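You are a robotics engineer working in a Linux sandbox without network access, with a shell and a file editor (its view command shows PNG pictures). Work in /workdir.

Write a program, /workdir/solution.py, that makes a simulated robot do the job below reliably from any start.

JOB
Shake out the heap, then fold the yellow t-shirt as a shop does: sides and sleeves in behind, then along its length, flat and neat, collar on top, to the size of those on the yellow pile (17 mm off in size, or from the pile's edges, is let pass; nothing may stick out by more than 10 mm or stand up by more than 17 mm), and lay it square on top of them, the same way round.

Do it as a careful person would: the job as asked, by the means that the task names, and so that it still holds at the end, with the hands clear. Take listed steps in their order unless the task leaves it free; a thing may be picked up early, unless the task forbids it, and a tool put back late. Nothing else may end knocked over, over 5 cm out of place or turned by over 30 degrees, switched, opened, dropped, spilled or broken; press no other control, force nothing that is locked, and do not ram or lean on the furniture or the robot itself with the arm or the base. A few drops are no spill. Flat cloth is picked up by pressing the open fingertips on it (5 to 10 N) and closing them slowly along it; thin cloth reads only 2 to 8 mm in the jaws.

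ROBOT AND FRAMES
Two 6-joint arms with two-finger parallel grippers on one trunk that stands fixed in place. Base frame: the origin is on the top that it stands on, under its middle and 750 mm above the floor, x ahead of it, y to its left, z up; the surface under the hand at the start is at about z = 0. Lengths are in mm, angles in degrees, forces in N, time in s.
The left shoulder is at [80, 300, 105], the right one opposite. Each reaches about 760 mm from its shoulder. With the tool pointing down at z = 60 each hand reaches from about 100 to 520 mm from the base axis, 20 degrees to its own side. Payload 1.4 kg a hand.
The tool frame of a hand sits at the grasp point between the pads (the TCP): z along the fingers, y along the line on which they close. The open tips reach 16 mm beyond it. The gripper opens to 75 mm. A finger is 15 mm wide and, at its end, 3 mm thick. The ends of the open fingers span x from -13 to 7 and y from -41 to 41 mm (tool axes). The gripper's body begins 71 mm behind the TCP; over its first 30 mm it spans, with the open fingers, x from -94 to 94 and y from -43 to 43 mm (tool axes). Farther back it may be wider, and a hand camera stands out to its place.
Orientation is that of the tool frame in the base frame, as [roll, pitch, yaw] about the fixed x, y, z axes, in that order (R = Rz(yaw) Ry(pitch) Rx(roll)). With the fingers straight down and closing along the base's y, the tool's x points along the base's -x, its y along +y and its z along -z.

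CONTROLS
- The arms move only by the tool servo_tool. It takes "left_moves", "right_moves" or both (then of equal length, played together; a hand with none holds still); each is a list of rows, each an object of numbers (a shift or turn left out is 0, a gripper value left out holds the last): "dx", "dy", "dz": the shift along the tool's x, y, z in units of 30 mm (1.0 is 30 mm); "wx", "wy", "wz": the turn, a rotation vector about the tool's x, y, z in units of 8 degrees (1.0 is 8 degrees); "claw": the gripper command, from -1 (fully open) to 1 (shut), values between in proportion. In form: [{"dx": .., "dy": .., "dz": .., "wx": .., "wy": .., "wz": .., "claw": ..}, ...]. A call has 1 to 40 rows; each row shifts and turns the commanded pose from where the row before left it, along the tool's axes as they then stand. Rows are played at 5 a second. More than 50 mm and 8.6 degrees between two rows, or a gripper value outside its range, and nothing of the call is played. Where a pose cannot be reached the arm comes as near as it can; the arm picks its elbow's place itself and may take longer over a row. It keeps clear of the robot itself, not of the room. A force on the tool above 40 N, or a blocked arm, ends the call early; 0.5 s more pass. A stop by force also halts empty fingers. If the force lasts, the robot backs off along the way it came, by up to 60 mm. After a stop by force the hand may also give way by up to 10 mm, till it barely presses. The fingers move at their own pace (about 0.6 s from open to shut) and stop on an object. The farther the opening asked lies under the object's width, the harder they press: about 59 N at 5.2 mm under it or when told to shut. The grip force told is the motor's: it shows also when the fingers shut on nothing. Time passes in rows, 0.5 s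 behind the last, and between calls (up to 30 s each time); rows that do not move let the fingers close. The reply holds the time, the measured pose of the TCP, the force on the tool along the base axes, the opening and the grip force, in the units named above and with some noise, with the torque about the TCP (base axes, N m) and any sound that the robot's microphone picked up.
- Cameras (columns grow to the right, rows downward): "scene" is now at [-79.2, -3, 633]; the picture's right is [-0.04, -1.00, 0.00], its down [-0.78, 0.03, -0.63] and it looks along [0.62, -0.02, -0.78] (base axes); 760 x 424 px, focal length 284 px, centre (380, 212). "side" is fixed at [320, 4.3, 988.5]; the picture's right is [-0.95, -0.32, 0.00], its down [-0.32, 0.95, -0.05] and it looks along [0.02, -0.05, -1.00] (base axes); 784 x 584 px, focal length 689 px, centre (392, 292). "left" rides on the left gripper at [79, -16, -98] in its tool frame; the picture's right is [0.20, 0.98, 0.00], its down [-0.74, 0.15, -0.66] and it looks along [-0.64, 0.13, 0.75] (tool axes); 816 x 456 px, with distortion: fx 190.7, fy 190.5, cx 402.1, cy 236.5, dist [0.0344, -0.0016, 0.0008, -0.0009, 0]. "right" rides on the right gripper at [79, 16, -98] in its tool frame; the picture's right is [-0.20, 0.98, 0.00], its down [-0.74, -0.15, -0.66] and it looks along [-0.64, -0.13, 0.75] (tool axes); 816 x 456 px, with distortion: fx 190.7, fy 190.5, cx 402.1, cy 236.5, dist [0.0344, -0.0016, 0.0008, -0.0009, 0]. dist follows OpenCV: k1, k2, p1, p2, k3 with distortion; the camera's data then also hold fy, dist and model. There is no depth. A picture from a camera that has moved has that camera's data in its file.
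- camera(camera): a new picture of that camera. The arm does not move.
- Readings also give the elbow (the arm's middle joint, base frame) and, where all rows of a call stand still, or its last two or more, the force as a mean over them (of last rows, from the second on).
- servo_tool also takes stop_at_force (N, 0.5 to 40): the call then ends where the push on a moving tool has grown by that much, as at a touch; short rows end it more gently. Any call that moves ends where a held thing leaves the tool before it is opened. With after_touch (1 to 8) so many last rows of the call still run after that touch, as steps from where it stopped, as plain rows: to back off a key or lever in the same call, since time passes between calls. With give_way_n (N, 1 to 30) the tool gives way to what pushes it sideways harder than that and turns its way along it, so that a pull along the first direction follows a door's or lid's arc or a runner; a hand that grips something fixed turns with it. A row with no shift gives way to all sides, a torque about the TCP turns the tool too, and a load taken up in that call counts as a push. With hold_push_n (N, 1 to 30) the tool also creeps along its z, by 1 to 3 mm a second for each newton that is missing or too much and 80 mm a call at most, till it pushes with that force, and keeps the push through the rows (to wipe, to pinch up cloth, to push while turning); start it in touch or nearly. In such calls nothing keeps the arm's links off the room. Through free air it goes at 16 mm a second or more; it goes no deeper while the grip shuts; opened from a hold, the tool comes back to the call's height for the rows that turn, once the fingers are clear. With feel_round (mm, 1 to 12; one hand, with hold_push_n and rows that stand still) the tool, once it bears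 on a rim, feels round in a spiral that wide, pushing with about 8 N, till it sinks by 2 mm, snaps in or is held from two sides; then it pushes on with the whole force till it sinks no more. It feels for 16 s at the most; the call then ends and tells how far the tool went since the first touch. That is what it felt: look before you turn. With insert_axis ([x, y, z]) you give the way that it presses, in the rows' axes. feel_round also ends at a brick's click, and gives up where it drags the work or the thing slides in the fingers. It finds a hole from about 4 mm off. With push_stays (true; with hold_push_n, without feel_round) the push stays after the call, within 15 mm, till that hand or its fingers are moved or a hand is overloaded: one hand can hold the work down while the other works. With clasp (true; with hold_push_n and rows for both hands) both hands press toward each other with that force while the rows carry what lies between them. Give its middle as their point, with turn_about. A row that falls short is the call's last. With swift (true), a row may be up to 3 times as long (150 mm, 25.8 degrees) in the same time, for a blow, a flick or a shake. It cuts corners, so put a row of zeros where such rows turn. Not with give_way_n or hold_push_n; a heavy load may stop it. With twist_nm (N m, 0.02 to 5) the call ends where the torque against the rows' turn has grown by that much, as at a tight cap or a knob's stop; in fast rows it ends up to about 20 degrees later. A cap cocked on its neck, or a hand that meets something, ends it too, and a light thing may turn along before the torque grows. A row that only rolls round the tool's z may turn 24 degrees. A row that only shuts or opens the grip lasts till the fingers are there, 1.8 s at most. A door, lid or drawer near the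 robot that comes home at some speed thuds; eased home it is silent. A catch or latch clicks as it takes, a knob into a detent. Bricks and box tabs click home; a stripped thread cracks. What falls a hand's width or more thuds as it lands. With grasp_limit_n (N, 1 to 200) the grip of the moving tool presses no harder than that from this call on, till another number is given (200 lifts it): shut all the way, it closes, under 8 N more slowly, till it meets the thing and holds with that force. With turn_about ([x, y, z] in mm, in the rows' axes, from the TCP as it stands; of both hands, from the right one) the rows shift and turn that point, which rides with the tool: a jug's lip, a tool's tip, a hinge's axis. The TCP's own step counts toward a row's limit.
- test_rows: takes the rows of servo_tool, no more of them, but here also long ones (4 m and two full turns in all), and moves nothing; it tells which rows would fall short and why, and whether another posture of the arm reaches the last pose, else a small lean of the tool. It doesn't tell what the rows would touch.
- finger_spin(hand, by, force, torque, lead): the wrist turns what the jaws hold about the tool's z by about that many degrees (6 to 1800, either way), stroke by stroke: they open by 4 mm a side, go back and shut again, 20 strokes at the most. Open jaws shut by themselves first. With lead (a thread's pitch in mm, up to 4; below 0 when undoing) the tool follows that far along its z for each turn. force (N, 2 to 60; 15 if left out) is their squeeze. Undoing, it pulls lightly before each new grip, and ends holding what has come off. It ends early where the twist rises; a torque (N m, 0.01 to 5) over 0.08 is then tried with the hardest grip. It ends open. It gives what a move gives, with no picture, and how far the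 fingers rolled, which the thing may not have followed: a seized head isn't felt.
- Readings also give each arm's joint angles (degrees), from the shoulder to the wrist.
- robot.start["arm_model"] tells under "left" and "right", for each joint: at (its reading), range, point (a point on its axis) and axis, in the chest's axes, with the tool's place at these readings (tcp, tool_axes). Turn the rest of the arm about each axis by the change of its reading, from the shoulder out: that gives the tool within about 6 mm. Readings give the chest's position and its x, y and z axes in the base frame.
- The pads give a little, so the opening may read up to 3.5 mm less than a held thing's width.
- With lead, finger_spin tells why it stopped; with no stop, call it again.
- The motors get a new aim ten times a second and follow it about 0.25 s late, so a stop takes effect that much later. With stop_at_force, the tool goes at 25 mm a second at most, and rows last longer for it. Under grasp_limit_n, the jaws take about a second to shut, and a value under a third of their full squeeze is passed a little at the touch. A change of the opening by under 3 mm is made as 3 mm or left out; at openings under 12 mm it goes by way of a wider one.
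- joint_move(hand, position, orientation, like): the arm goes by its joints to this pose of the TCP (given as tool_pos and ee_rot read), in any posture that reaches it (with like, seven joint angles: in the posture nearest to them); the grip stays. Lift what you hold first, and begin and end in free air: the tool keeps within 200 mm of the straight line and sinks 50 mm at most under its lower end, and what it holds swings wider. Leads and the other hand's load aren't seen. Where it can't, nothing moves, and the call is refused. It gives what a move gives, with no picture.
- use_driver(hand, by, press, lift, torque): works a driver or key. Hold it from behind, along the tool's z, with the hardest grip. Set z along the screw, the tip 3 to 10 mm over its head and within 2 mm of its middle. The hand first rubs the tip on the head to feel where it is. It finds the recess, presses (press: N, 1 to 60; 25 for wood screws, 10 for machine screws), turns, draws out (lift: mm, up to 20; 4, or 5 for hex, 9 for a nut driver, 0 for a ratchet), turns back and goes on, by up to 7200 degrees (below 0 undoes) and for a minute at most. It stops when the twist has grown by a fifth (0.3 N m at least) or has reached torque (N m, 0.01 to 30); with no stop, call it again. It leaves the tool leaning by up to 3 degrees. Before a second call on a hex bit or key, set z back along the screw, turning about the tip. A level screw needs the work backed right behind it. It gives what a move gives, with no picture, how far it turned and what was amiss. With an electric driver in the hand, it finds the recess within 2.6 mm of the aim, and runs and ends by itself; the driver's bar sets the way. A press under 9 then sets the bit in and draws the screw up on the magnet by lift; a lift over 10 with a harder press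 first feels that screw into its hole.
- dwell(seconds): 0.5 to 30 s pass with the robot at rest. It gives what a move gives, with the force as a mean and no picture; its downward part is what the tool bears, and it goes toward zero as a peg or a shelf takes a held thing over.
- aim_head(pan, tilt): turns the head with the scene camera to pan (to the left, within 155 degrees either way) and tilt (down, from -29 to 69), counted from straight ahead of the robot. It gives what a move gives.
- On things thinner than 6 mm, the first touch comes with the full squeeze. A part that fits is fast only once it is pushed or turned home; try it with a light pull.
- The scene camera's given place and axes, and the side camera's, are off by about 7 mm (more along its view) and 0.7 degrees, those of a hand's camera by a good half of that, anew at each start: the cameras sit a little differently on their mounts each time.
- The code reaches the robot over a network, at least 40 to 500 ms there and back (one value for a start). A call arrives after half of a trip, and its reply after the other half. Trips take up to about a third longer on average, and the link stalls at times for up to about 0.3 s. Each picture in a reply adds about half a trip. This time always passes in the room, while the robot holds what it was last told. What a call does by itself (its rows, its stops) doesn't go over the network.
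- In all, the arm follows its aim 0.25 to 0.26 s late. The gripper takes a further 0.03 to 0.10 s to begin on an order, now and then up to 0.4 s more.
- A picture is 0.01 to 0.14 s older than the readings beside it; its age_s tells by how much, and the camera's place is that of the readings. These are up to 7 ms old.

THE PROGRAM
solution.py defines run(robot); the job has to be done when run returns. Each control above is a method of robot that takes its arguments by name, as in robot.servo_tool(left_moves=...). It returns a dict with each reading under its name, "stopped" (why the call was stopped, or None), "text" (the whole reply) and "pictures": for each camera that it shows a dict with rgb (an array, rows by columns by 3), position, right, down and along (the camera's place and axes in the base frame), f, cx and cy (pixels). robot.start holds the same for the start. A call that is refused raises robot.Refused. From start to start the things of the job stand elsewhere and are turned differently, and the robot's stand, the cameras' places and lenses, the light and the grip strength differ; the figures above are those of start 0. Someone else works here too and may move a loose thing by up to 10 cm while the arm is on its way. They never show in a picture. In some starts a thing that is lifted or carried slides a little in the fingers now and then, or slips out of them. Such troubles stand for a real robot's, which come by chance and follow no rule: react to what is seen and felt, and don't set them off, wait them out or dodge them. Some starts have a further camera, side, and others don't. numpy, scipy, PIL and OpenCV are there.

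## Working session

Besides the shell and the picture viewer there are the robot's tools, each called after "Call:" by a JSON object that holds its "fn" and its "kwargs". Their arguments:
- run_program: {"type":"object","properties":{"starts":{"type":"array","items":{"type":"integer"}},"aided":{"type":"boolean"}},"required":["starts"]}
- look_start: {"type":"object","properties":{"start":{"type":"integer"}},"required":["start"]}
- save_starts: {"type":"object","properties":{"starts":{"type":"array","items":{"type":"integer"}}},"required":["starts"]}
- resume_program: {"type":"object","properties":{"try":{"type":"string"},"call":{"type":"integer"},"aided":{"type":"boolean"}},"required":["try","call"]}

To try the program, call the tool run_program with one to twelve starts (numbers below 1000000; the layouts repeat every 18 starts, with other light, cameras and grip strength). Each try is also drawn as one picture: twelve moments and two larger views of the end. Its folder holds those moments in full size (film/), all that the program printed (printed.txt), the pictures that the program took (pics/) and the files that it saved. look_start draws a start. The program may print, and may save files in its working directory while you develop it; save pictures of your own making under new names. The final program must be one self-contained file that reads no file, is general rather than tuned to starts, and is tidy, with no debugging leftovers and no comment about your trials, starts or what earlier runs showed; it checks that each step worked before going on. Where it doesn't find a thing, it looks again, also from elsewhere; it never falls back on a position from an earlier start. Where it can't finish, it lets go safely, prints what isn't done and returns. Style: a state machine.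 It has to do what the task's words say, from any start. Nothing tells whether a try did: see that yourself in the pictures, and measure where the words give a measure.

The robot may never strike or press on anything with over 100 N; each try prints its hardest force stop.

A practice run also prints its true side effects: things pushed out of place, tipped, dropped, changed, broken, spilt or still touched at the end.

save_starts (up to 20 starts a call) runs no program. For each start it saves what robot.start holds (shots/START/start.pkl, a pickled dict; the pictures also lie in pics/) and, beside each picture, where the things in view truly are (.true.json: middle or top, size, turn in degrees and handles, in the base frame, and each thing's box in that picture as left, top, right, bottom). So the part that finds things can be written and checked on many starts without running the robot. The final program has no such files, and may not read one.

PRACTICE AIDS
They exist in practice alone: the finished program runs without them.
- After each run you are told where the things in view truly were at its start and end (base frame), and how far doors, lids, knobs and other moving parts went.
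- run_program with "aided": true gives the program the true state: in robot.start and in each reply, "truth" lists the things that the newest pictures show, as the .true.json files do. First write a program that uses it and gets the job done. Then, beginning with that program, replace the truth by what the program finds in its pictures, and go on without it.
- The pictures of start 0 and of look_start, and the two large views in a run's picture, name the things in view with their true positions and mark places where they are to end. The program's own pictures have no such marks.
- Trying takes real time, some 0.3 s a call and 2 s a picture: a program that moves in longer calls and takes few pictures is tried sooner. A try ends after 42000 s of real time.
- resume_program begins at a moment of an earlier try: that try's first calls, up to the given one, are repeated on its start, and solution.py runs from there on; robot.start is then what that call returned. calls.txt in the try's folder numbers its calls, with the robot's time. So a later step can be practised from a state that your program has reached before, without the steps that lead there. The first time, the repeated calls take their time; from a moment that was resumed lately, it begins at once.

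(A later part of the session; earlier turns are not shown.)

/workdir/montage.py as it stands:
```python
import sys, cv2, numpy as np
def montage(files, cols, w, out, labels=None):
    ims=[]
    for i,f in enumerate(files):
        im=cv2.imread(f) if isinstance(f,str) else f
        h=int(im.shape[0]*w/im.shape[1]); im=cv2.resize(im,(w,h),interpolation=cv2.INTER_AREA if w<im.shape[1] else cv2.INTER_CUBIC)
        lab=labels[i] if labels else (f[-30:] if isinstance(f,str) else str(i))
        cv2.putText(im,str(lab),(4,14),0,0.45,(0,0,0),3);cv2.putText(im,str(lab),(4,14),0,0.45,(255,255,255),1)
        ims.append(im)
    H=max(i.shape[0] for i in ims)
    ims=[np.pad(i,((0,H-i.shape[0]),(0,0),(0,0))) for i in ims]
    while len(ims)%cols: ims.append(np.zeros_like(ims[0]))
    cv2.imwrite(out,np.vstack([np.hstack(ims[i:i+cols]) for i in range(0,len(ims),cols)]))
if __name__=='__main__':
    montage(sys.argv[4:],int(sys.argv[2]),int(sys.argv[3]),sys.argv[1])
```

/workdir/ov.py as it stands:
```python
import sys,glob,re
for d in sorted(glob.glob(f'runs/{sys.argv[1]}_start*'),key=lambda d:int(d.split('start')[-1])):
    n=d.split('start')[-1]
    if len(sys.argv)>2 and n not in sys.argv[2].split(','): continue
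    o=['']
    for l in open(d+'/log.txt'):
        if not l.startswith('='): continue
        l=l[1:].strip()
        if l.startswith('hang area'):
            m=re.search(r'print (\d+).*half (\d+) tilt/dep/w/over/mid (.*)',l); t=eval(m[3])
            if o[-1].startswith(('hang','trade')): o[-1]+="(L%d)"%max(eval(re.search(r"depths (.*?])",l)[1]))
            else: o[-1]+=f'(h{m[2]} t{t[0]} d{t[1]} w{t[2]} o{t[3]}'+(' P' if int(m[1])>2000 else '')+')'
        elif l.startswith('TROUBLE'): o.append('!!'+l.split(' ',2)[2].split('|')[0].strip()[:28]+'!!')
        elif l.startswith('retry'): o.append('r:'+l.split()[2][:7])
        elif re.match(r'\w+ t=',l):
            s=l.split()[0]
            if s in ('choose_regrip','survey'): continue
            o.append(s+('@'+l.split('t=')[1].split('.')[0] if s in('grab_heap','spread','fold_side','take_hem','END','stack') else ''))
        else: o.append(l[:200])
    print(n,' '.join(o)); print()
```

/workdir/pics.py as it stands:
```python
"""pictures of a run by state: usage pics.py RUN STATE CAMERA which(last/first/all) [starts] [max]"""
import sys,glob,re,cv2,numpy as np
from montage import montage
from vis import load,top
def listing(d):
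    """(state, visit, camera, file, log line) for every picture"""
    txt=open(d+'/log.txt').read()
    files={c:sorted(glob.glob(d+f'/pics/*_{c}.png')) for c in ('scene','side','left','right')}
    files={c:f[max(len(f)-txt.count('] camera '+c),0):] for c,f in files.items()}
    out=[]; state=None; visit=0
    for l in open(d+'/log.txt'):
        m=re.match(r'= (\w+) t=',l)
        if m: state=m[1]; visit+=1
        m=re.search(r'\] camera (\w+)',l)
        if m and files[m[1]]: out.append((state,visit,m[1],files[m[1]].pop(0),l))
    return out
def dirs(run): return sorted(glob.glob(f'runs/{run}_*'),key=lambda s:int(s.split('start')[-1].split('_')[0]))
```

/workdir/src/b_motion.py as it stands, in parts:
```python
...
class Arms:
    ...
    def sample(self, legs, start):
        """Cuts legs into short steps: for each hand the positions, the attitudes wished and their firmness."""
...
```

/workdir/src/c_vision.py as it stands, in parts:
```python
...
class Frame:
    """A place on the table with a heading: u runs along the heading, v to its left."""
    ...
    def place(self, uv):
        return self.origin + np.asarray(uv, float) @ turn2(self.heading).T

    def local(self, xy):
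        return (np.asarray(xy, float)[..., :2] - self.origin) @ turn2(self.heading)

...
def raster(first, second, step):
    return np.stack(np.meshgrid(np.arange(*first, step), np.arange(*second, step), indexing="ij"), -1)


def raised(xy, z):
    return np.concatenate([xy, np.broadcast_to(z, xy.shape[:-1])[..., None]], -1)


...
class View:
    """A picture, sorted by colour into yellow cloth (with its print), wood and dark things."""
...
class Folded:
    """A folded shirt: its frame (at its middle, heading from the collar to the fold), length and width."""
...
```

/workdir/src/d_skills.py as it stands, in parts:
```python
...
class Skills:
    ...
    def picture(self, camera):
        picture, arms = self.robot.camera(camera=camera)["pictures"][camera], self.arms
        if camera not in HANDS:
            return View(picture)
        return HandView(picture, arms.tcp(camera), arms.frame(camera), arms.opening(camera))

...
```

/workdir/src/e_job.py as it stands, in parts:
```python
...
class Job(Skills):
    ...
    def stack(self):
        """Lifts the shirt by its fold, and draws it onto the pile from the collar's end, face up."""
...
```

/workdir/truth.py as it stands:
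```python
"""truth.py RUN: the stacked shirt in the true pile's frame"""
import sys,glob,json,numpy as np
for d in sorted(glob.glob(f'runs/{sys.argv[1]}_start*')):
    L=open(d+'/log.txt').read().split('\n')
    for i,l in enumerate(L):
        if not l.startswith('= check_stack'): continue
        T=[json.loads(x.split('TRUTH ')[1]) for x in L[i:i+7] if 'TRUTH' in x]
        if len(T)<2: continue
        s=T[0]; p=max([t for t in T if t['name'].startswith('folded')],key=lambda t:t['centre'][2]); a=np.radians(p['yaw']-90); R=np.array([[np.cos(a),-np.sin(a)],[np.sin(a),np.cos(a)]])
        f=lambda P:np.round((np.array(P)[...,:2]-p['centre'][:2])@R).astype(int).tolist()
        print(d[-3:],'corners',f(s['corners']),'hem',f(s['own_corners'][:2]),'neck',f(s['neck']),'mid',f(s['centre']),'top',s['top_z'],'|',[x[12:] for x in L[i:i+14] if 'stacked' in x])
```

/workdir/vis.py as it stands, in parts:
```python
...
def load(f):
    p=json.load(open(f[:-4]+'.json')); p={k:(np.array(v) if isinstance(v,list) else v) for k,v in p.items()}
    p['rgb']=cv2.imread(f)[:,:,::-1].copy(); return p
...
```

```bash
cd /workdir; python ov.py 067 | cut -c1-2600; python truth.py 067
```

```text
216  park_tray park_tray grab_heap@26 hang(L326) hang(L348) hang(L418) stretch(h202 t-14 d204 w336 o42) trade(L274) stretch(h239 t30 d193 w324 o58 P) trade(L359) stretch(h218 t0 d278 w264 o9) lay_lower_edge lay from 232 take_hem@205 hem half 134(h140 t-2 d381 w210 o128 P) spread@222 check_spread spread [443, 156, 230, 242, 0] [134, -4] fold_side@236 cuff [344, 223] near [22, 20] [0.3] side 1.0 [90, 90, 90, 90, 92, 92, 92, 92, 92] fold_side@259 cuff [306, -233] near [22, 20] [0.4] side -1.0 [36, 56, 72, 84, 82, 82, 80, 80, 82] fold_length strip [447, 85, 2] [127, -11] [[83, -82], [85, -83], [85, -87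], [83, -87]] corners [[357, 82], [374, -95]] across [57, -60] corners [[358, 87], [359, -104]] across [57, -60] flatten check_folded bundle [209, 174, 182] [392, -2] misfit [-16, -12] bulge 3 fetch_tray fetch_tray sight_pile felt right [4, -11] -4 felt left [-3, -2] 1 stack@383 fold end [-106, 63] fold end [-105, -63] across [66, -62] flatten_stack top (83.0, [65, 62, 71, 74]) top (74.0, [61, 59, 57, 62]) check_stack stacked bare [223, 180] print [13, -8] over [-9, -13, 5, 6, 19, 16, -13] bulge 3 !!the shirt does not lie squar!! clear_pile park_tray park_tray grab_heap@495 hang(L205) hang(L365) hang(L495) stretch(h158 t40 d126 w204 o5) untwist hang(L329) hang(L457) stretch(h202 t-12 d214 w216 o88) trade(L292) stretch(h221 t-4 d227 w288 o0) lay_lower_edge lay from 232 take_hem@704 hem half 146(h150 t8 d390 w222 o120 P) spread@721 check_spread spread [445, 160, 194, 214, 1] [137, -6] fold_side@735 cuff [366, 193] near [22, 30] [1.6, 0.2] side 1.0 [94, 94, 94, 96, 96, 98, 98, 98, 100] fold_side@754 cuff [340, -207] near [22, 20] [0.4] r:fingers cuff [338, -211] near [22, 20] [0.6] side -1.0 [32, 48, 94, 94, 96, 96, 98, 98, 98] fold_length strip [441, 83, 2] [136, -14] [[79, -78], [83, -83], [85, -87], [88, -92]] corners [[355, 89], [373, -95]] across [59, -57] corners [[356, 93], [363, -105]] across [59, -57] flatten check_folded bundle [211, 178, 181] [408, -5] misfit [-15, -6] bulge 4 fetch_tray fetch_tray sight_pile felt right [2, -10] -2 felt left [-1, -2] 1 stack@887 fold end [-105, 62] fold end [-105, -63] across [65, -61] flatten_stack top (88.0, [68, 45, 63, 70]) top (77.0, [62, 41, 61, 62]) check_stack stacked bare [223, 181] print [3, -12] over [1, -11, 6, 6, 6, 7, -13] bulge 4 return_tray return_tray END@973

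217  park_tray grab_heap@9 hang(L217) hang(L518) stretch(h200 t10 d245 w270 o-3) lay_lower_edge lay from 232 take_hem@87 hem half 140(h144 t26 d367 w264 o53 P) spread@106 check_spread spread [386, 155, 200, 192, 2] [128, 6] fold_side@119 cuff [344, 201] near [27, 20] [0.2] side 1.0 [86, 86, 86, 86, 88, 88, 88, 88, 86] fold_side@145 cuff [344, -187] near [22, 20] [0.0] side -1.0 [94, 96, 96, 98, 100, 102, 100, 102, 100] side -1.0 [94, 96, 96, 98, 98, 98, 100, 100, 100] fold_length strip [399, 83, 2] [127, 4] [[78, -79], [84, -84], [87, -89], [85, -97]] corners [[358, 93], [349, -92]] across [52, -54] corners [[355, 93], [347, -92]] across [52, -54] flatten check_folded bundle [209, 183, 182] [394, 11] misfit [-12, 2] bulge 4 fetch_tray fetch_tray sight_pile felt right [10, -9] -6 felt left [7, 2] 0 stack@260 fold end [-106, 68] fold end [-105, -65] across [69, -68] flatten_stack top (85.0, [64, 50, 65, 72]) top (79.0, [65, 48, 61, 62]) check_stack stacked bare [220, 179] print [11, 7] over [4, 1, -3, -3, 12, 14, -11] bulge 5 !!the shirt does not lie squar!! clear_pile park_tray park_tray grab_heap@369 hang(L266) hang(L467) stretch(h182 t6 d258 w306 o35) lay_lower_edge lay from 232 take_hem@446 hem half 164(h168 t-30 d347 w300 o47) turn_over take_hem@483 hem half 157(h161 t-40 d355 w198 o118 P) spread@509 check_spread spread [321, 199, 204, 208, -4] [182, 25] take_hem@522 hem half 157(h161 t-40 d351 w198 o81 P) spread@542 check_spread spread [313, 182, 206, 200, 12] [203, -25] take_hem@555 hem half 154(h158 t-40 d348 w198 o54 P) spread@569 check_spread spread [324, 192, 196, 200, -4] [180, 20] !!the shirt does not lie flat!! park_tray grab_heap@589 hang(L313) hang(L458) stretch(h240 t22 d212 w258 o83 P) trade(L302) stretch(h218 t-4 d226 w294 o-5) lay_lower_edge lay from 232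 take_hem@713 hem half 143(h147 t4 d390 w210 o129 P) spread@733 check_spread spread [384, 157, 192, 202, 2] [125, 7] fold_side@750 cuff [360, 191] near [30, 20] [0.1] side 1.0 [94, 96, 96, 94, 94, 94, 92, 90, 90] fold_side@771 cuff [344, -191] near [22, 20] [0.0] side -1.0 [90, 90, 92, 90, 92, 96, 98, 96, 98] fold_length strip [398, 84, 1] [126, 16] [[76, -74], [86, -85], [89, -89], [87, -93]] corners [[358, 83], [344, -95]] across [53, -50] corners [[356, 85], [344, -99]] across [53, -50] flatten check_folded bundle [203, 181, 182] [386, 8] misfit [-16, 0] bulge 3 fetch_tray fetch_tray sight_pile felt right [9, -11] -6 felt left [6, 2] -2 stack@872 fold end [-101, 66] fold end [-102, -67] across [67, -72] flatten_stack top (87.0, [59, 65, 62, 76]) top (83.0, [52, 55, 57, 54]) check_stac

220  park_tray park_tray grab_heap@25 hang(L388) hang(L445) stretch(h221 t34 d175 w294 o31 P) trade(L283) stretch(h174 t-8 d272 w288 o-1) lay_lower_edge lay from 232 take_hem@151 hem half 139(h143 t-2 d383 w246 o91 P) spread@167 check_spread spread [430, 154, 176, 230, 3] [122, -8] fold_side@185 cuff [354, 175] near [36, 30] [1.7, 0.1] side 1.0 [100, 100, 100, 100, 100, 98, 98, 102, 102] side 1.0 [98, 98, 98, 98, 98, 98, 98, 98, 100] fold_side@210 cuff [314, -221] near [22, 20] [0.0] side -1.0 [0, 34, 80, 80, 82, 80, 80, 80, 80] fold_length strip [423, 82, 4] [121, -2] [[76, -79], [82, -81], [88, -85], [89, -85]] corners [[377, 88], [373, -93]] across [59, -55] corners [[372, 95], [363, -103]] across [59, -55] flatten check_folded bundle [199, 173, 183] [382, 17] misfit [-21, -8] bulge 3 fetch_tray fetch_tray sight_pile felt right [12, -10] -2 felt left [14, -1] -2 stack@331 fold end [-99, 60] fold end [-99, -63] r:clear fold end [-97, 60] fold end [-100, -62] r:clear fold end [-100, 60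] fold end [-100, -65] r:clear !!no clear way for the arm!! clear_pile park_tray park_tray grab_heap@404 hang(L277) hang(L298) hang(L528) stretch(h181 t-30 d213 w204 o96) trade(L245) stretch(h161 t28 d99 w198 o92) untwist hang(L404) stretch(h203 t-20 d156 w222 o108) trade(L214) stretch(h140 t18 d280 w234 o14) lay_lower_edge lay from 232 take_hem@609 hem half 105 stretch(h112 t40 d237 w282 o40) trade(L328) stretch(h201 t40 d168 w312 o-6) trade(L243) stretch(h160 t-32 d150 w258 o61) trade(L190) hang STOP END@721

222  park_tray grab_heap@9 hang(L250) hang(L365) hang(L309) hang(L389) stretch(h217 t10 d147 w276 o101) trade(L184) hang(L285) hang(L343) hang(L432) stretch(h223 t32 d175 w240 o88) trade(L259) stretch(h198 t32 d148 w240 o11) trade(L240) stretch(h258 t18 d205 w288 o75 P) trade(L313) stretch(h214 t4 d43 w306 o14) trade(L143) hang(L325) hang(L413) stretch(h240 t40 d118 w306 o16) !!the shirt does not come open!! park_tray grab_heap@396 hang(L310) hang(L470) stretch(h253 t-24 d187 w330 o23 P) trade(L284) stretch(h178 t16 d291 w222 o90) trade(L312) stretch(h252 t-20 d188 w228 o153) trade(L312) stretch(h200 t4 d210 w312 o52) trade(L237) stretch(h181 t40 d109 w210 o7) untwist hang(L323) hang(L380) hang(L418) stretch(h242 t-18 d158 w252 o104) trade(L213) stretch(h121 t-22 d197 w108 o40) trade(L200) stretch(h160 t-40 d280 w216 o80 P) trade STOP END@731

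223  park_tray grab_heap@9 hang(L218) hang(L500) stretch(h191 t-12 d308 w276 o5) lay_lower_edge lay from 232 take_hem@99 hem half 143(h147 t-4 d389 w264 o61 P) spread@119 check_spread spread [400, 161, 196, 246, -3] [125, 18] fold_side@132 cuff [354, 193] near [22, 20] [0.6] side 1.0 [98, 100, 98, 100, 100, 102, 102, 102, 102] fold_side@150 cuff [324, -239] near [31, 20] [0.1] side -1.0 [0, 0, 0, 0, 0, 0, 0, 0, 0] fold_length strip [409, 88, 0] [123, 9] [[85, -85], [88, -88], [93, -92], [95, -90]] corners [[365, 105], [356, -87]] across [61, -55] corners [[359, 110], [352, -89]] across [61, -55] flatten check_folded bundle [214, 187, 185] [395, 15] misfit [-7, -1] bulge 4 fetch_tray fetch_tray fetch_tray sight_pile felt right [-9, -17] -4 felt right [-7, -19] -6 felt left [-14, -21] 7 felt left [-15, -18] 9 stack@283 fold end [-111, 70] fold end [-106, -67] across [63, -69] flatten_stack top (78.0, [67, 33, 43, 51]) top (73.0, [60, 23, 37, 51]) check_stack stacked bare [212, 173] print [39, -31] over [-10, -15, 1, 25, 31, 18, -14] bulge 9 !!the shirt does not lie squar!! clear_pile park_tray park_tray grab_heap@385 hang(L419) hang(L447) stretch(h182 t22 d184 w282 o45) trade(L239) stretch(h181 t8 d107 w252 o96) untwist hang(L438) stretch(h222 t24 d150 w264 o104) trade(L248) stretch(h202 t-10 d141 w270 o99) trade(L215) stretch(h133 t40 d251 w198 o118 P) trade(L278) stretch(h221 t38 d188 w312 o1) trade(L286) stretch(h159 t-24 d265 w192 o26) trade(L328) stretch(h201 t-18 d189 w204 o87 P) trade(L280) stretch(h201 t-6 d215 w288 o-6) lay_lower_edge lay from 232 take_hem@705 hem half 144(h148 t4 d369 w228 o99 P) spread@720 check_spread spread [389, 160, 198, 198, -1] [130, 18] fold_side@732 cuff [356, 193] near [22, 20] [0.5] side 1.0 [96, 94, 94, 96, 96, 94, 96, 92, 96] fold_side@750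 cuff [366, -193] near [22, 20] [0.3] side -1.0 [0, 0, 28, 32, 92, 96, 92, 94, 90] fold_length strip [406, 91, -2] [137, 17] [[84, -85], [91, -92], [96, -91], [97, -87]] corners [[360, 104], [359, -88]] across [58, -55] corners [[353, 108], [354, -90]] across [58, -55] flatten check_folded bundle [211, 187, 182] [407, 15] misfit [-12, -1] bulge 4 fetch_tray fetch_tray sight_pile felt right [-7, -18] -6 felt right [-6, -20] -7 felt left [-13, -21] 7 felt left [-14, -18] 8 stack@869 fold end [-103, 70] fold end [-104, -67] across [63, -66] flatten_stack top (87.0, [59, 48, 78, 75]) top (78.0, [51, 51, 57, 68]) check_stack stacked bare [214, 173] print [9, -7] over [-9, -4, 5, 6, 18, 10, -14] bulge 8 !!the shirt does not lie squar!! clear_pile park_tray park_tray grab_heap@976 STOP END

224  park_tray grab_heap@9 hang(L364) hang(L432) stretch(h242 t24 d221 w330 o79 P) trade(L363) stretch(h223 t-6 d258 w288 o3) lay_lower_edge lay from 232 take_hem@128 hem half 142(h146 t0 d390 w222 o117 P) spread@152 check_spread spread [439, 158, 240, 202, -3] [131, -4] fold_side@168 cuff [328, 237] near [22, 20] [0.3] side 1.0 [90, 88, 90, 92, 90, 90, 92, 92, 92] fold_side@197 cuff [346, -181] near [27, 20] [0.3] r:clear cuff [330, -183] near [27, 30] [0.7, 0.2] side -1.0 [92, 94, 96, 96, 96, 100, 100, 98, 98] fold_length strip [437, 85, -5] [127, 2] [[81, -78], [86, -85], [90, -89], [95, -91]] corners [[360, 100], [349, -94]] across [55, -53] corners [[363, 102], [350, -95]] across [55, -53] flatten check_folded bundle [209, 185, 180] [390, -22] misfit [-13, 0] bulge 2 fetch_tray fetch_tray sight_pile felt right [17, 1] -6 felt left [12, 6] 2 stack@330 fold end [-103, 68] fold end [-105, -69] across [66, -70] flatten_stack top (84.0, [72, 66, 68, 51]) top (76.0, [63, 61, 60, 51]) check_stack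 stacked bare [223, 179] print [8, 6] over [4, -14, 9, 10, 10, 11, -13] bulge 5 !!the shirt does not lie squar!! clear_pile park_tray park_tray grab_heap@434 hang(L267) hang(L423) stretch(h234 t-40 d203 w246 o42) trade(L290) stretch(h139 t40 d126 w204 o-3) untwist hang(L239) hang(L420) stretch(h241 t34 d195 w342 o19) trade(L276) stretch(h161 t8 d120 w276 o73) untwist hang(L398) stretch(h201 t6 d184 w228 o107 P) trade(L248) stretch(h199 t0 d238 w264 o0) lay_lower_edge lay from 232 take_hem@707 hem half 142(h146 t12 d392 w264 o15 P) spread@729 check_spread spread [435, 155, 204, 194, -3] [131, -3] fold_side@744 cuff [348, 205] near [22, 20] [0.5] side 1.0 [6, 80, 78, 80, 78, 80, 78, 78, 80] fold_side@762 cuff [330, -191] near [27, 20] [0.3] r:move cuff [332, -189] near [27, 20] [0.2] side -1.0 [0, 94, 98, 100, 100, 102, 102, 102, 100] side -1.0 [0, 92, 98, 100, 100, 100, 102, 102, 100] fold_length strip [430, 86, -3] [122, -7] [[81, -82], [87, -84], [85, -93], [81, -101]] r:clear strip [428, 86, -3] [122, -5] [[80, -83], [87, -84], [86, -92], [83, -99]] corners [[365, 84], [349, -98]] across [55, -57] corners [[368, 86], [347, -107]] across [55, -57] flatten check_folded bundle [205, 182, 178] [385, -33] misfit [-16, -1] bulge 4 fetch_tray fetch_tray sight_pile felt right [16, 1] -5 felt left [9, 6] 6 stack@907 fold end [-101, 68] fold end [-97, -66] across [66, -69] flatten_stack top (83.0, [57, 56, 68, 60]) top (77.0, [49, 55, 56, 56]) check_stack stacked bare [221, 180] print [-4, -4] over [-7, -14, 14, 11, 12, 15, -8] bulge 5 !!the shirt does not lie squar!! clea

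225  park_tray grab_heap@11 hang(L413) hang(L442) stretch(h220 t-30 d147 w288 o3) trade(L218) stretch(h161 t36 d186 w192 o129) trade(L355) stretch(h223 t40 d156 w240 o24 P) trade(L290) stretch(h178 t-22 d292 w204 o106) trade(L325) stretch(h212 t4 d64 w330 o81) trade(L171) hang(L294) hang(L503) stretch(h220 t-2 d163 w276 o123) trade(L312) stretch(h179 t40 d295 w240 o89 P) trade(L364) stretch(h232 t-40 d169 w240 o12) trade(L255) stretch(h183 t-26 d95 w246 o54) untwist hang(L411) stretch(h200 t22 d234 w222 o138 P) !!the shirt does not come open!! park_tray grab_heap@494 hang(L386) hang(L345) hang(L512) stretch(h183 t-4 d268 w300 o-1) lay_lower_edge lay from 232 take_hem@607 hem half 139(h143 t8 d414 w264 o106 P) spread@624 check_spread spread [431, 152, 194, 218, 3] [101, 11] fold_side@642 cuff [356, 193] near [57, 20] [0.5] r:fingers cuff [354, 195] near [57, 20] [0.5] side 1.0 [100, 98, 100, 100, 100, 100, 98, 96, 94] side 1.0 [98, 98, 100, 98, 98, 98, 98, 96, 94] fold_side@684 cuff [328, -203] near [41, 20] [0.0] side -1.0 [0, 0, 0, 30, 44, 58, 74, 84, 84] fold_length strip [424, 88, 6] [97, 8] [[81, -86], [90, -88], [87, -91], [80, -98]] r:clear strip [424, 88, 6] [97, 9] [[81, -86], [89, -88], [87, -92], [80, -98]] r:clear strip [424, 89, 6] [97, 9] [[81, -86], [89, -88], [87, -91], [80, -99]] r:clear !!no clear way for the arm!! park_tray grab_heap@731 STOP END@731

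226  park_tray park_tray park_tray grab_heap@37 hang(L341) hang(L438) stretch(h182 t-16 d141 w252 o97) trade(L235) stretch(h180 t-6 d102 w246 o120) untwist hang(L430) stretch(h199 t-22 d152 w240 o134) trade(L278) stretch(h210 t-20 d146 w222 o143) trade(L283) stretch(h201 t24 d59 w252 o68) trade(L188) r:move stretch(h177 t10 d91 w336 o54) untwist hang(L475) stretch(h193 t22 d97 w318 o51) trade(L208) stretch(h158 t18 d149 w138 o168) trade(L255) stretch(h203 t-16 d101 w252 o122) trade(L204) stretch(h139 t-2 d59 w276 o13) untwist hang !!the shirt does not come open!! park_tray grab_heap@435 hang(L288) hang(L464) stretch(h241 t-38 d177 w234 o39) trade(L319) stretch(h200 t-28 d270 w234 o81 P) trade(L352) stretch(h238 t4 d211 w246 o16) lay_lower_edge lay from 232 take_hem@584 hem half 144(h148 t-6 d368 w258 o71 P) spread@604 check_spread spread [442, 159, 184, 214, 5] [133, -22] fold_side@618 cuff [364, 183] near [30, 20] [0.6] side 1.0 [98, 98, 102, 102, 102, 102, 102, 104, 104] side 1.0 [98, 98, 98, 102, 102, 102, 102, 104, 104] fold_side@641 cuff [348, -209] near [22, 30] [1.4, 0.2] side -1.0 [88, 88, 90, 92, 94, 94, 92, 94, 94] fold_length strip [433, 84, 7] [124, -22] [[79, -75], [83, -84], [89, -89], [93, -89]] corners [[349, 98], [375, -90]] across [61, -47] corners [[356, 95], [370, -105]] across [61, -47] flatten check_folded bundle [215, 183, 190] [398, 18] misfit [-7, -3] bulge 4 fetch_tray fetch_tray fetch_tray fetch_tray fetch_tray fetch_tray fetch_tray fetch_tray !!the fingers do not get down !! fetch_tray !!the fingers do not get down !! fetch_tray fetch_tray !!the fingers do not get down !! clear_pile park_tray park_tray park_tray grab_heap@922 STOP END@922

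229  park_tray grab_heap@11 hang(L234) hang(L545) stretch(h221 t0 d280 w306 o0) lay_lower_edge lay from 232 take_hem@100 hem half 142(h146 t-26 d388 w252 o82 P) spread@118 check_spread spread [429, 158, 228, 196, -2] [114, 11] fold_side@134 cuff [320, 229] near [31, 20] [0.5] side 1.0 [86, 88, 88, 88, 90, 90, 90, 92, 90] fold_side@161 cuff [336, -191] near [41, 20] [0.3] r:clear cuff [340, -191] near [41, 30] [1.5, 0.3] side -1.0 [92, 92, 94, 94, 96, 96, 96, 96, 96] fold_length strip [420, 80, -4] [113, 13] [[71, -77], [82, -80], [87, -85], [93, -87]] corners [[372, 106], [388, -79]] across [55, -54] corners [[368, 111], [369, -101]] across [55, -54] flatten check_folded bundle [211, 175, 180] [383, -3] misfit [0, -2] bulge 3 fetch_tray fetch_tray sight_pile felt right [23, -12] -4 felt right [25, -12] -6 felt left [20, -15] 6 felt left [17, -13] 9 stack@310 fold end [-104, 63] fold end [-103, -60] across [63, -61] flatten_stack top (85.0, [58, 56, 68, 76]) top (79.0, [57, 56, 59, 68]) check_stack stacked bare [221, 179] print [22, 2] over [-7, -9, 3, 6, 20, 21, -12] bulge 3 !!the shirt does not lie squar!! clear_pile park_tray park_tray grab_heap@434 hang(L275) hang(L382) hang(L384) hang(L433) stretch(h200 t40 d183 w234 o15) trade(L193) stretch(h140 t32 d112 w324 o32) untwist hang(L377) hang(L413) stretch(h198 t28 d204 w216 o48) trade(L261) stretch(h140 t40 d129 w138 o99) untwist hang(L263) hang STOP END@720

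230  park_tray park_tray grab_heap@25 hang(L200) hang(L370) hang(L487) stretch(h202 t-8 d141 w306 o59) trade(L221) stretch(h198 t40 d96 w96 o172) trade(L276) stretch(h242 t-16 d195 w252 o96) trade(L278) stretch(h222 t4 d269 w324 o-6) lay_lower_edge lay from 232 take_hem@220 hem half 149(h153 t-26 d383 w246 o48) turn_over take_hem@252 r:fingers r:fingers r:fingers !!the fingers hold too little!! park_tray grab_heap@310 hang(L232) hang(L459) stretch(h242 t-20 d172 w342 o71) trade(L305) stretch(h202 t8 d288 w282 o3) lay_lower_edge lay from 232 take_hem@435 hem half 148(h152 t16 d387 w240 o90) turn_over take_hem@467 hem half 137(h141 t10 d406 w276 o30 P) spread@487 check_spread spread [436, 156, 238, 176, 20] [144, -98] fold_side@501 cuff [276, 223] near [57, 20] [0.0] side 1.0 [86, 86, 86, 86, 86, 90, 94, 96, 94] fold_side@525 cuff [378, -173] near [80, 50] [2.8, 2.7, 2.3, 3.5, 3.3] r:clear cuff [378, -173] near [80, 50] [2.8, 2.7, 2.3, 3.5, 3.3] r:clear cuff [374, -173] near [80, 50] [4.5, 2.6, 2.2, 2.0, 3.2] r:clear !!no clear way for the arm!! park_tray grab_heap@550 hang(L268) hang(L389) hang(L318) hang(L367) hang(L371) hang(L360) hang STOP END@711

232  park_tray grab_heap@9 hang(L506) hang(L219) hang(L472) stretch(h222 t0 d259 w288 o-3) lay_lower_edge lay from 232 take_hem@122 hem half 142(h146 t10 d393 w210 o152 P) spread@137 check_spread spread [440, 159, 218, 238, 5] [130, 5] fold_side@151 cuff [330, 205] near [33, 20] [0.3] r:fingers cuff [302, 229] near [33, 30] [0.9, 0.4] side 1.0 [90, 90, 86, 90, 90, 90, 92, 92, 92] fold_side@182 cuff [306, -229] near [22, 20] [0.0] side -1.0 [0, 0, 18, 48, 62, 76, 80, 78, 78] fold_length strip [433, 81, 8] [116, -1] [[78, -79], [82, -82], [81, -83], [81, -87]] corners [[372, 87], [360, -89]] across [56, -57] corners [[373, 92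], [372, -87]] across [56, -57] flatten check_folded bundle [205, 174, 191] [383, 28] misfit [-9, -11] bulge 2 fetch_tray fetch_tray !!the fingers do not get down !! fetch_tray fetch_tray sight_pile felt right [4, -7] -2 felt left [6, 0] 0 stack@321 fold end [-102, 61] fold end [-103, -62] across [62, -66] flatten_stack top (83.0, [48, 56, 72, 77]) top (78.0, [47, 56, 65, 62]) check_stack stacked bare [229, 184] print [-16, 10] over [-1, 0, 12, -7, 5, 2, 5] bulge 7 return_tray return_tray return_tray return_tray END@423

233  park_tray !!the fingers hold too little!! park_tray park_tray grab_heap@47 hang(L407) hang(L396) stretch(h218 t12 d171 w282 o99) trade(L293) stretch(h201 t40 d143 w174 o192) trade(L256) stretch(h220 t10 d172 w282 o99) trade(L294) stretch(h213 t36 d134 w330 o34) trade(L291) stretch(h220 t26 d107 w282 o93) trade(L261) stretch(h219 t-14 d87 w306 o75) trade(L213) stretch(h221 t24 d237 w270 o77) trade(L325) stretch(h239 t2 d235 w288 o1) lay_lower_edge lay from 232 take_hem@419 hem half 144(h148 t14 d368 w246 o102) turn_over take_hem@457 r:fingers r:fingers hem half 134(h140 t4 d422 w264 o47 P) spread@526 check_spread spread [394, 151, 194, 170, 6] [132, -18] fold_side@542 cuff [360, 195] near [34, 20] [0.6] r:clear cuff [360, 195] near [34, 20] [0.2] side 1.0 [94, 96, 96, 96, 98, 100, 100, 102, 102] fold_side@575 cuff [340, -167] near [22, 20] [0.3] side -1.0 [0, 0, 6, 102, 106, 108, 106, 108, 106] side -1.0 [0, 0, 4, 34, 96, 100, 98, 98, 100] fold_length strip [404, 89, 6] [132, -17] [[77, -83], [90, -91], [95, -97], [104, -101]] r:fingers strip [404, 90, 4] [130, -12] [[74, -79], [91, -93], [101, -95], [112, -92]] corners [[346, 112], [357, -97]] across [59, -56] corners [[337, 120], [357, -109]] across [59, -56] flatten check_folded bundle [211, 203,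 183] [393, 7] misfit [-12, 16] bulge 4 fetch_tray fetch_tray sight_pile felt right [9, 10] -1 felt left [11, 14] -4 felt left [12, 15] -4 stack@763 fold end [-101, 73] fold end [-96, -77] r:move fold end [-99, 74] fold end [-98, -76] across [72, -77] flatten_stack top (80.0, [67, 49, 61, 56]) top (76.0, [57, 49, 50, 56]) check_stack stacked bare [223, 180] print [37, -8] over [-5, 6, -1, 17, 25, 26, -13] bulge 9 !!the shirt does not lie squar!! clear_pile park_tray park_tray grab_heap@908 STOP END@908

216 corners [[-82, 73], [-68, -94], [125, -91], [119, 79]] hem [[-69, -50], [-70, 36]] neck [-81, -15] mid [30, -5] top 74.0 | ['bare [223, 180] print [13, -8] over [-9, -13, 5, 6, 19, 16, -13] bulge 3']
216 corners [[-78, 91], [-79, -100], [116, -85], [117, 71]] hem [[-93, -39], [-81, 59]] neck [-90, -16] mid [17, -5] top 77.0 | ['bare [223, 181] print [3, -12] over [1, -11, 6, 6, 6, 7, -13] bulge 4']
217 corners [[-73, 94], [-76, -76], [121, -85], [123, 99]] hem [[-74, -26], [-67, 47]] neck [-82, 4] mid [31, 7] top 79.0 | ['bare [220, 179] print [11, 7] over [4, 1, -3, -3, 12, 14, -11] bulge 5']
217 corners [[-83, 94], [-89, -87], [111, -80], [112, 90]] hem [[-82, -36], [-88, 55]] neck [-96, 24] mid [14, 7] top 83.0 | ['bare [219, 178] print [-8, 8] over [6, -2, 2, -1, 4, 4, -5] bulge 8']
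223 corners [[-64, 50], [-16, -128], [166, -93], [131, 82]] hem [[-42, -95], [-59, 18]] neck [-48, -60] mid [53, -24] top 73.0 | ['bare [212, 173] print [39, -31] over [-10, -15, 1, 25, 31, 18, -14] bulge 9']
223 corners [[-79, 74], [-56, -105], [135, -81], [110, 88]] hem [[-46, -87], [-62, 61]] neck [-76, -16] mid [34, -2] top 78.0 | ['bare [214, 173] print [9, -7] over [-9, -4, 5, 6, 18, 10, -14] bulge 8']
224 corners [[-84, -83], [121, -90], [115, 80], [-81, 95]] hem [[-56, -91], [-74, 23]] neck [-89, 15] mid [23, -10] top 76.0 | ['bare [223, 179] print [8, 6] over [4, -14, 9, 10, 10, 11, -13] bulge 5']
224 corners [[-87, 87], [-74, -100], [129, -93], [120, 82]] hem [[-55, -86], [-57, 54]] neck [-95, 4] mid [26, -8] top 77.0 | ['bare [221, 180] print [-4, -4] over [-7, -14, 14, 11, 12, 15, -8] bulge 5']
229 corners [[-73, 84], [-60, -93], [130, -85], [129, 84]] hem [[-62, -57], [-68, 36]] neck [-72, -7] mid [38, -5] top 79.0 | ['bare [221, 179] print [22, 2] over [-7, -9, 3, 6, 20, 21, -12] bulge 3']
232 corners [[-113, 87], [-98, -80], [119, -65], [105, 95]] hem [[-72, -94], [-79, 32]] neck [-109, 8] mid [11, 5] top 78.0 | ['bare [229, 184] print [-16, 10] over [-1, 0, 12, -7, 5, 2, 5] bulge 7']
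233 corners [[-56, 93], [-67, -78], [148, -97], [130, 93]] hem [[-49, -41], [-40, 68]] neck [-65, -22] mid [51, -5] top 76.0 | ['bare [223, 180] print [37, -8] over [-5, 6, -1, 17, 25, 26, -13] bulge 9']
```

```bash
cd /workdir && python /tmp/neck.py 067 | cut -c1-420; cat stackv.py; cat /tmp/g.py; cat /tmp/t.py
```

```text
216 far [[125, -91], [119, 79]] ['felt right [4, -11] -4', 'felt left [-3, -2] 1', 'fold end [-106, 63]', 'fold end [-105, -63]']
     neck [-111, 10] 72   hands [('l', [75, 70], 88, '[214,-1,-188]', '6.5'), ('r', [80, -63], 81, '[211,2,-190]', '7.1')]     neck [-90, -7] 50     neck [-80, -14] 50     neck [-81, -15] 47     neck [-81, -15] 47
216 far [[116, -85], [117, 71]] ['felt right [2, -10] -2', 'felt left [-1, -2] 1', 'fold end [-105, 62]', 'fold end [-105, -63]']
     neck [-111, 1] 77   hands [('l', [80, 68], 86, '[214,-6,-190]', '6.5'), ('r', [79, -62], 83, '[211,-3,-190]', '7.5')]     neck [-89, -14] 57     neck [-89, -14] 55     neck [-90, -16] 51     neck [-90, -16] 51
217 far [[121, -85], [123, 99]] ['felt right [10, -9] -6', 'felt left [7, 2] 0', 'fold end [-106, 68]', 'fold end [-105, -65]']
     neck [-110, 3] 87   hands [('l', [75, 69], 86, '[209,1,-189]', '7.4'), ('r', [75, -72], 78, '[206,7,-191]', '7.0')]     neck [-89, -2] 54     neck [-82, 6] 54     neck [-82, 4] 53     neck [-82, 4] 53
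217 far [[111, -80], [112, 90]] ['felt right [9, -11] -6', 'felt left [6, 2] -2', 'fold end [-101, 66]', 'fold end [-102, -67]']
     neck [-122, 27] 74   hands [('l', [70, 67], 86, '[205,-2,-187]', '7.6'), ('r', [73, -72], 79, '[205,11,-190]', '6.4')]     neck [-98, 26] 52     neck [-96, 25] 52     neck [-96, 24] 47     neck [-96, 24] 47
223 far [[166, -93], [131, 82]] ['felt right [-9, -17] -4', 'felt right [-7, -19] -6', 'felt left [-14, -21] 7', 'felt left [-15, -18] 9', 'fold end [-111, 70]', 'fold end [-106, -67]']
     neck [-121, -52] 91   hands [('l', [59, 62], 98, '[205,15,-186]', '7.5'), ('r', [78, -66], 81, '[205,20,-187]', '8.1')]     neck [-79, -47] 47     neck [-47, -58] 47     neck [-48, -60] 47     neck [-48, -60] 47
223 far [[135, -81], [110, 88]] ['felt right [-7, -18] -6', 'felt right [-6, -20] -7', 'felt left [-13, -21] 7', 'felt left [-14, -18] 8', 'fold end [-103, 70]', 'fold end [-104, -67]']
     neck [-108, -23] 89   hands [('l', [60, 66], 98, '[209,16,-185]', '7.0'), ('r', [79, -60], 79, '[209,21,-189]', '7.3')]     neck [-84, -20] 47     neck [-76, -19] 47     neck [-76, -16] 47     neck [-76, -16] 47
224 far [[115, 80], [-81, 95]] ['felt right [17, 1] -6', 'felt left [12, 6] 2', 'fold end [-103, 68]', 'fold end [-105, -69]']
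     neck [-115, 9] 77   hands [('l', [70, 67], 92, '[210,7,-185]', '7.0'), ('r', [78, -72], 79, '[209,10,-190]', '7.6')]     neck [-90, 15] 52     neck [-88, 13] 53     neck [-89, 15] 48     neck [-89, 15] 48
224 far [[129, -93], [120, 82]] ['felt right [16, 1] -5', 'felt left [9, 6] 6', 'fold end [-101, 68]', 'fold end [-97, -66]']
     neck [-129, 15] 65   hands [('l', [66, 66], 92, '[206,2,-189]', '6.7'), ('r', [77, -73], 81, '[208,2,-189]', '6.7')]     neck [-109, 4] 47     neck [-94, 7] 47     neck [-95, 4] 47     neck [-95, 4] 47
229 far [[130, -85], [129, 84]] ['felt right [23, -12] -4', 'felt right [25, -12] -6', 'felt left [20, -15] 6', 'felt left [17, -13] 9', 'fold end [-104, 63]', 'fold end [-103, -60]']
     neck [-100, -7] 75   hands [('l', [62, 58], 99, '[200,-4,-185]', '7.8'), ('r', [71, -60], 85, '[199,1,-185]', '7.3')]     neck [-79, -6] 47     neck [-72, -6] 47     neck [-72, -7] 47     neck [-72, -7] 47
232 far [[119, -65], [105, 95]] ['felt right [4, -7] -2', 'felt left [6, 0] 0', 'fold end [-102, 61]', 'fold end [-103, -62]']
     neck [-139, 5] 71   hands [('l', [63, 62], 92, '[199,19,-183]', '7.1'), ('r', [70, -63], 84, '[199,28,-189]', '7.1')]     neck [-107, 9] 48     neck [-106, 10] 47     neck [-109, 8] 47     neck [-109, 8] 47
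233 far [[148, -97], [130, 93]] ['felt right [9, 10] -1', 'felt left [11, 14] -4', 'felt left [12, 15] -4', 'fold end [-101, 73]', 'fold end [-96, -77]', 'fold end [-99, 74]', 'fold end [-98, -76]']
     neck [-120, -12] 77   hands [('l', [76, 76], 82, '[209,1,-189]', '7.3'), ('r', [78, -73], 86, '[209,7,-188]', '8.2')]     neck [-92, -22] 47     neck [-66, -21] 47     neck [-65, -22] 47     neck [-65, -22] 47
"""stackv.py RUN [starts]: the pile before and after the lay, from above"""
import sys; from pics import *
ims=[];lab=[]
for d in dirs(sys.argv[1]):
    n=d.split('start')[-1]
    if len(sys.argv)>2 and n not in sys.argv[2].split(','): continue
    A=listing(d)
    f=lambda st,c:[e[3] for e in A if e[0]==st and e[2]==c]
    if not f('check_stack','right'): continue
    box=((220,560),(-400,-60))
    sd=f('check_stack','side'); pre=f('check_folded','side')
    ims+=[top(load(pre[-1]),(230,570),(-170,170),20,0.8) if pre else top(load(f('check_folded','scene')[-1]),(230,570),(-170,170),20,0.8),
          top(load(f('sight_pile','right')[0]),*box,46,0.8) if f('sight_pile','right') else np.zeros((425,425,3),np.uint8),
          top(load(f('check_stack','right')[-1]),*box,62,0.8), top(load(sd[-1]),*box,62,0.8) if sd else np.zeros((425,425,3),np.uint8)]
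    lab+=[n+' packet','bare','stacked','side']
montage([np.clip(i*1.2,0,255).astype(np.uint8) for i in ims],4,425,'v/a.png',lab)
import sys; sys.path.insert(0,'/workdir')
from pics import *
d='runs/'+sys.argv[1].replace('_','_start'); A=listing(d)
S=[e for e in A if e[0] in sys.argv[2].split(',') and e[2] in sys.argv[3].split(',')]
S=S[eval('slice(%s)'%sys.argv[4])] if len(sys.argv)>4 else S
montage([e[3] for e in S],3,660,'v/a.png',[e[0]+e[4][:6] for e in S])
import sys; sys.path.insert(0,'/workdir')
from pics import *
ims=[];lab=[]
for n in sys.argv[1].split(','):
    A=listing('runs/'+n.replace('_','_start'))
    S=[e for e in A if e[0] in sys.argv[2].split(',') and e[2] in sys.argv[3].split(',')]
    S=S[eval('slice(%s)'%sys.argv[4])] if len(sys.argv)>4 else S
    ims+=[np.clip(top(load(e[3]),(60,620),(-280,280),4,1.0)*1.2,0,255).astype(np.uint8) for e in S]; lab+=[n[4:]+e[0]+e[4][:6] for e in S]
montage(ims,6,330,'v/a.png',lab)
```

```bash
cd /workdir && cat > /tmp/cs2.py <<'EOF'
import sys; sys.path.insert(0,'/workdir')
from pics import *
import json
for _f in sorted(glob.glob('/workdir/src/[a-c]_*.py')): exec(open(_f).read())
ims=[];lab=[]
for d in dirs(sys.argv[1]):
    n=d.split('start')[-1]
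    if len(sys.argv)>2 and n not in sys.argv[2].split(','): continue
    A=listing(d); f=lambda st,c:[e for e in A if e[0]==st and e[2]==c]
    L=open(d+'/log.txt').read().split('\n'); idx=[k for k,l in enumerate(L) if l.startswith('= check_stack')]
    for i,e in zip(idx,f('check_stack','right')):
        T=[json.loads(x.split('TRUTH ')[1]) for x in L[i:i+7] if 'TRUTH' in x]
        s=T[0]; p=max([t for t in T if t['name'].startswith('folded')],key=lambda t:t['centre'][2]); tp=Frame(p['centre'],p['yaw']-90)
        vb=View(load([b for b in f('sight_pile','right') if b[1]<e[1]][-1][3])); v=View(load(e[3]))
        fr=Folded(vb,tp,(PILE_TOP-13,)).frame
        g=raster((-150,165),(-135,135),0.6)[::-1,::-1]
        px=lambda uv:(int((135-uv[1])/.6),int((165-uv[0])/.6))
        P=raised(fr.place(g),PILE_TOP+12); im=np.clip(np.stack([v.sample(v.picture['rgb'][...,k],P) for k in (2,1,0)],-1)*1.25,0,255).astype(np.uint8).copy()
        cv2.rectangle(im,px((114.5,94.5)),px((-114.5,-94.5)),(255,255,255),1)
        for q in list(tp.local(np.array(s['corners'])))+[tp.local(np.array(s['neck']))]: cv2.circle(im,px(q),4,(255,0,255),-1)
        for q in list(tp.local(np.array(s['own_corners'])))[:2]: cv2.circle(im,px(q),4,(255,255,0),-1)
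        ims.append(im); lab.append(n)
montage(ims,4,450,'v/a.png',lab)
EOF
python /tmp/cs2.py 067
```

```text
(no output)
```

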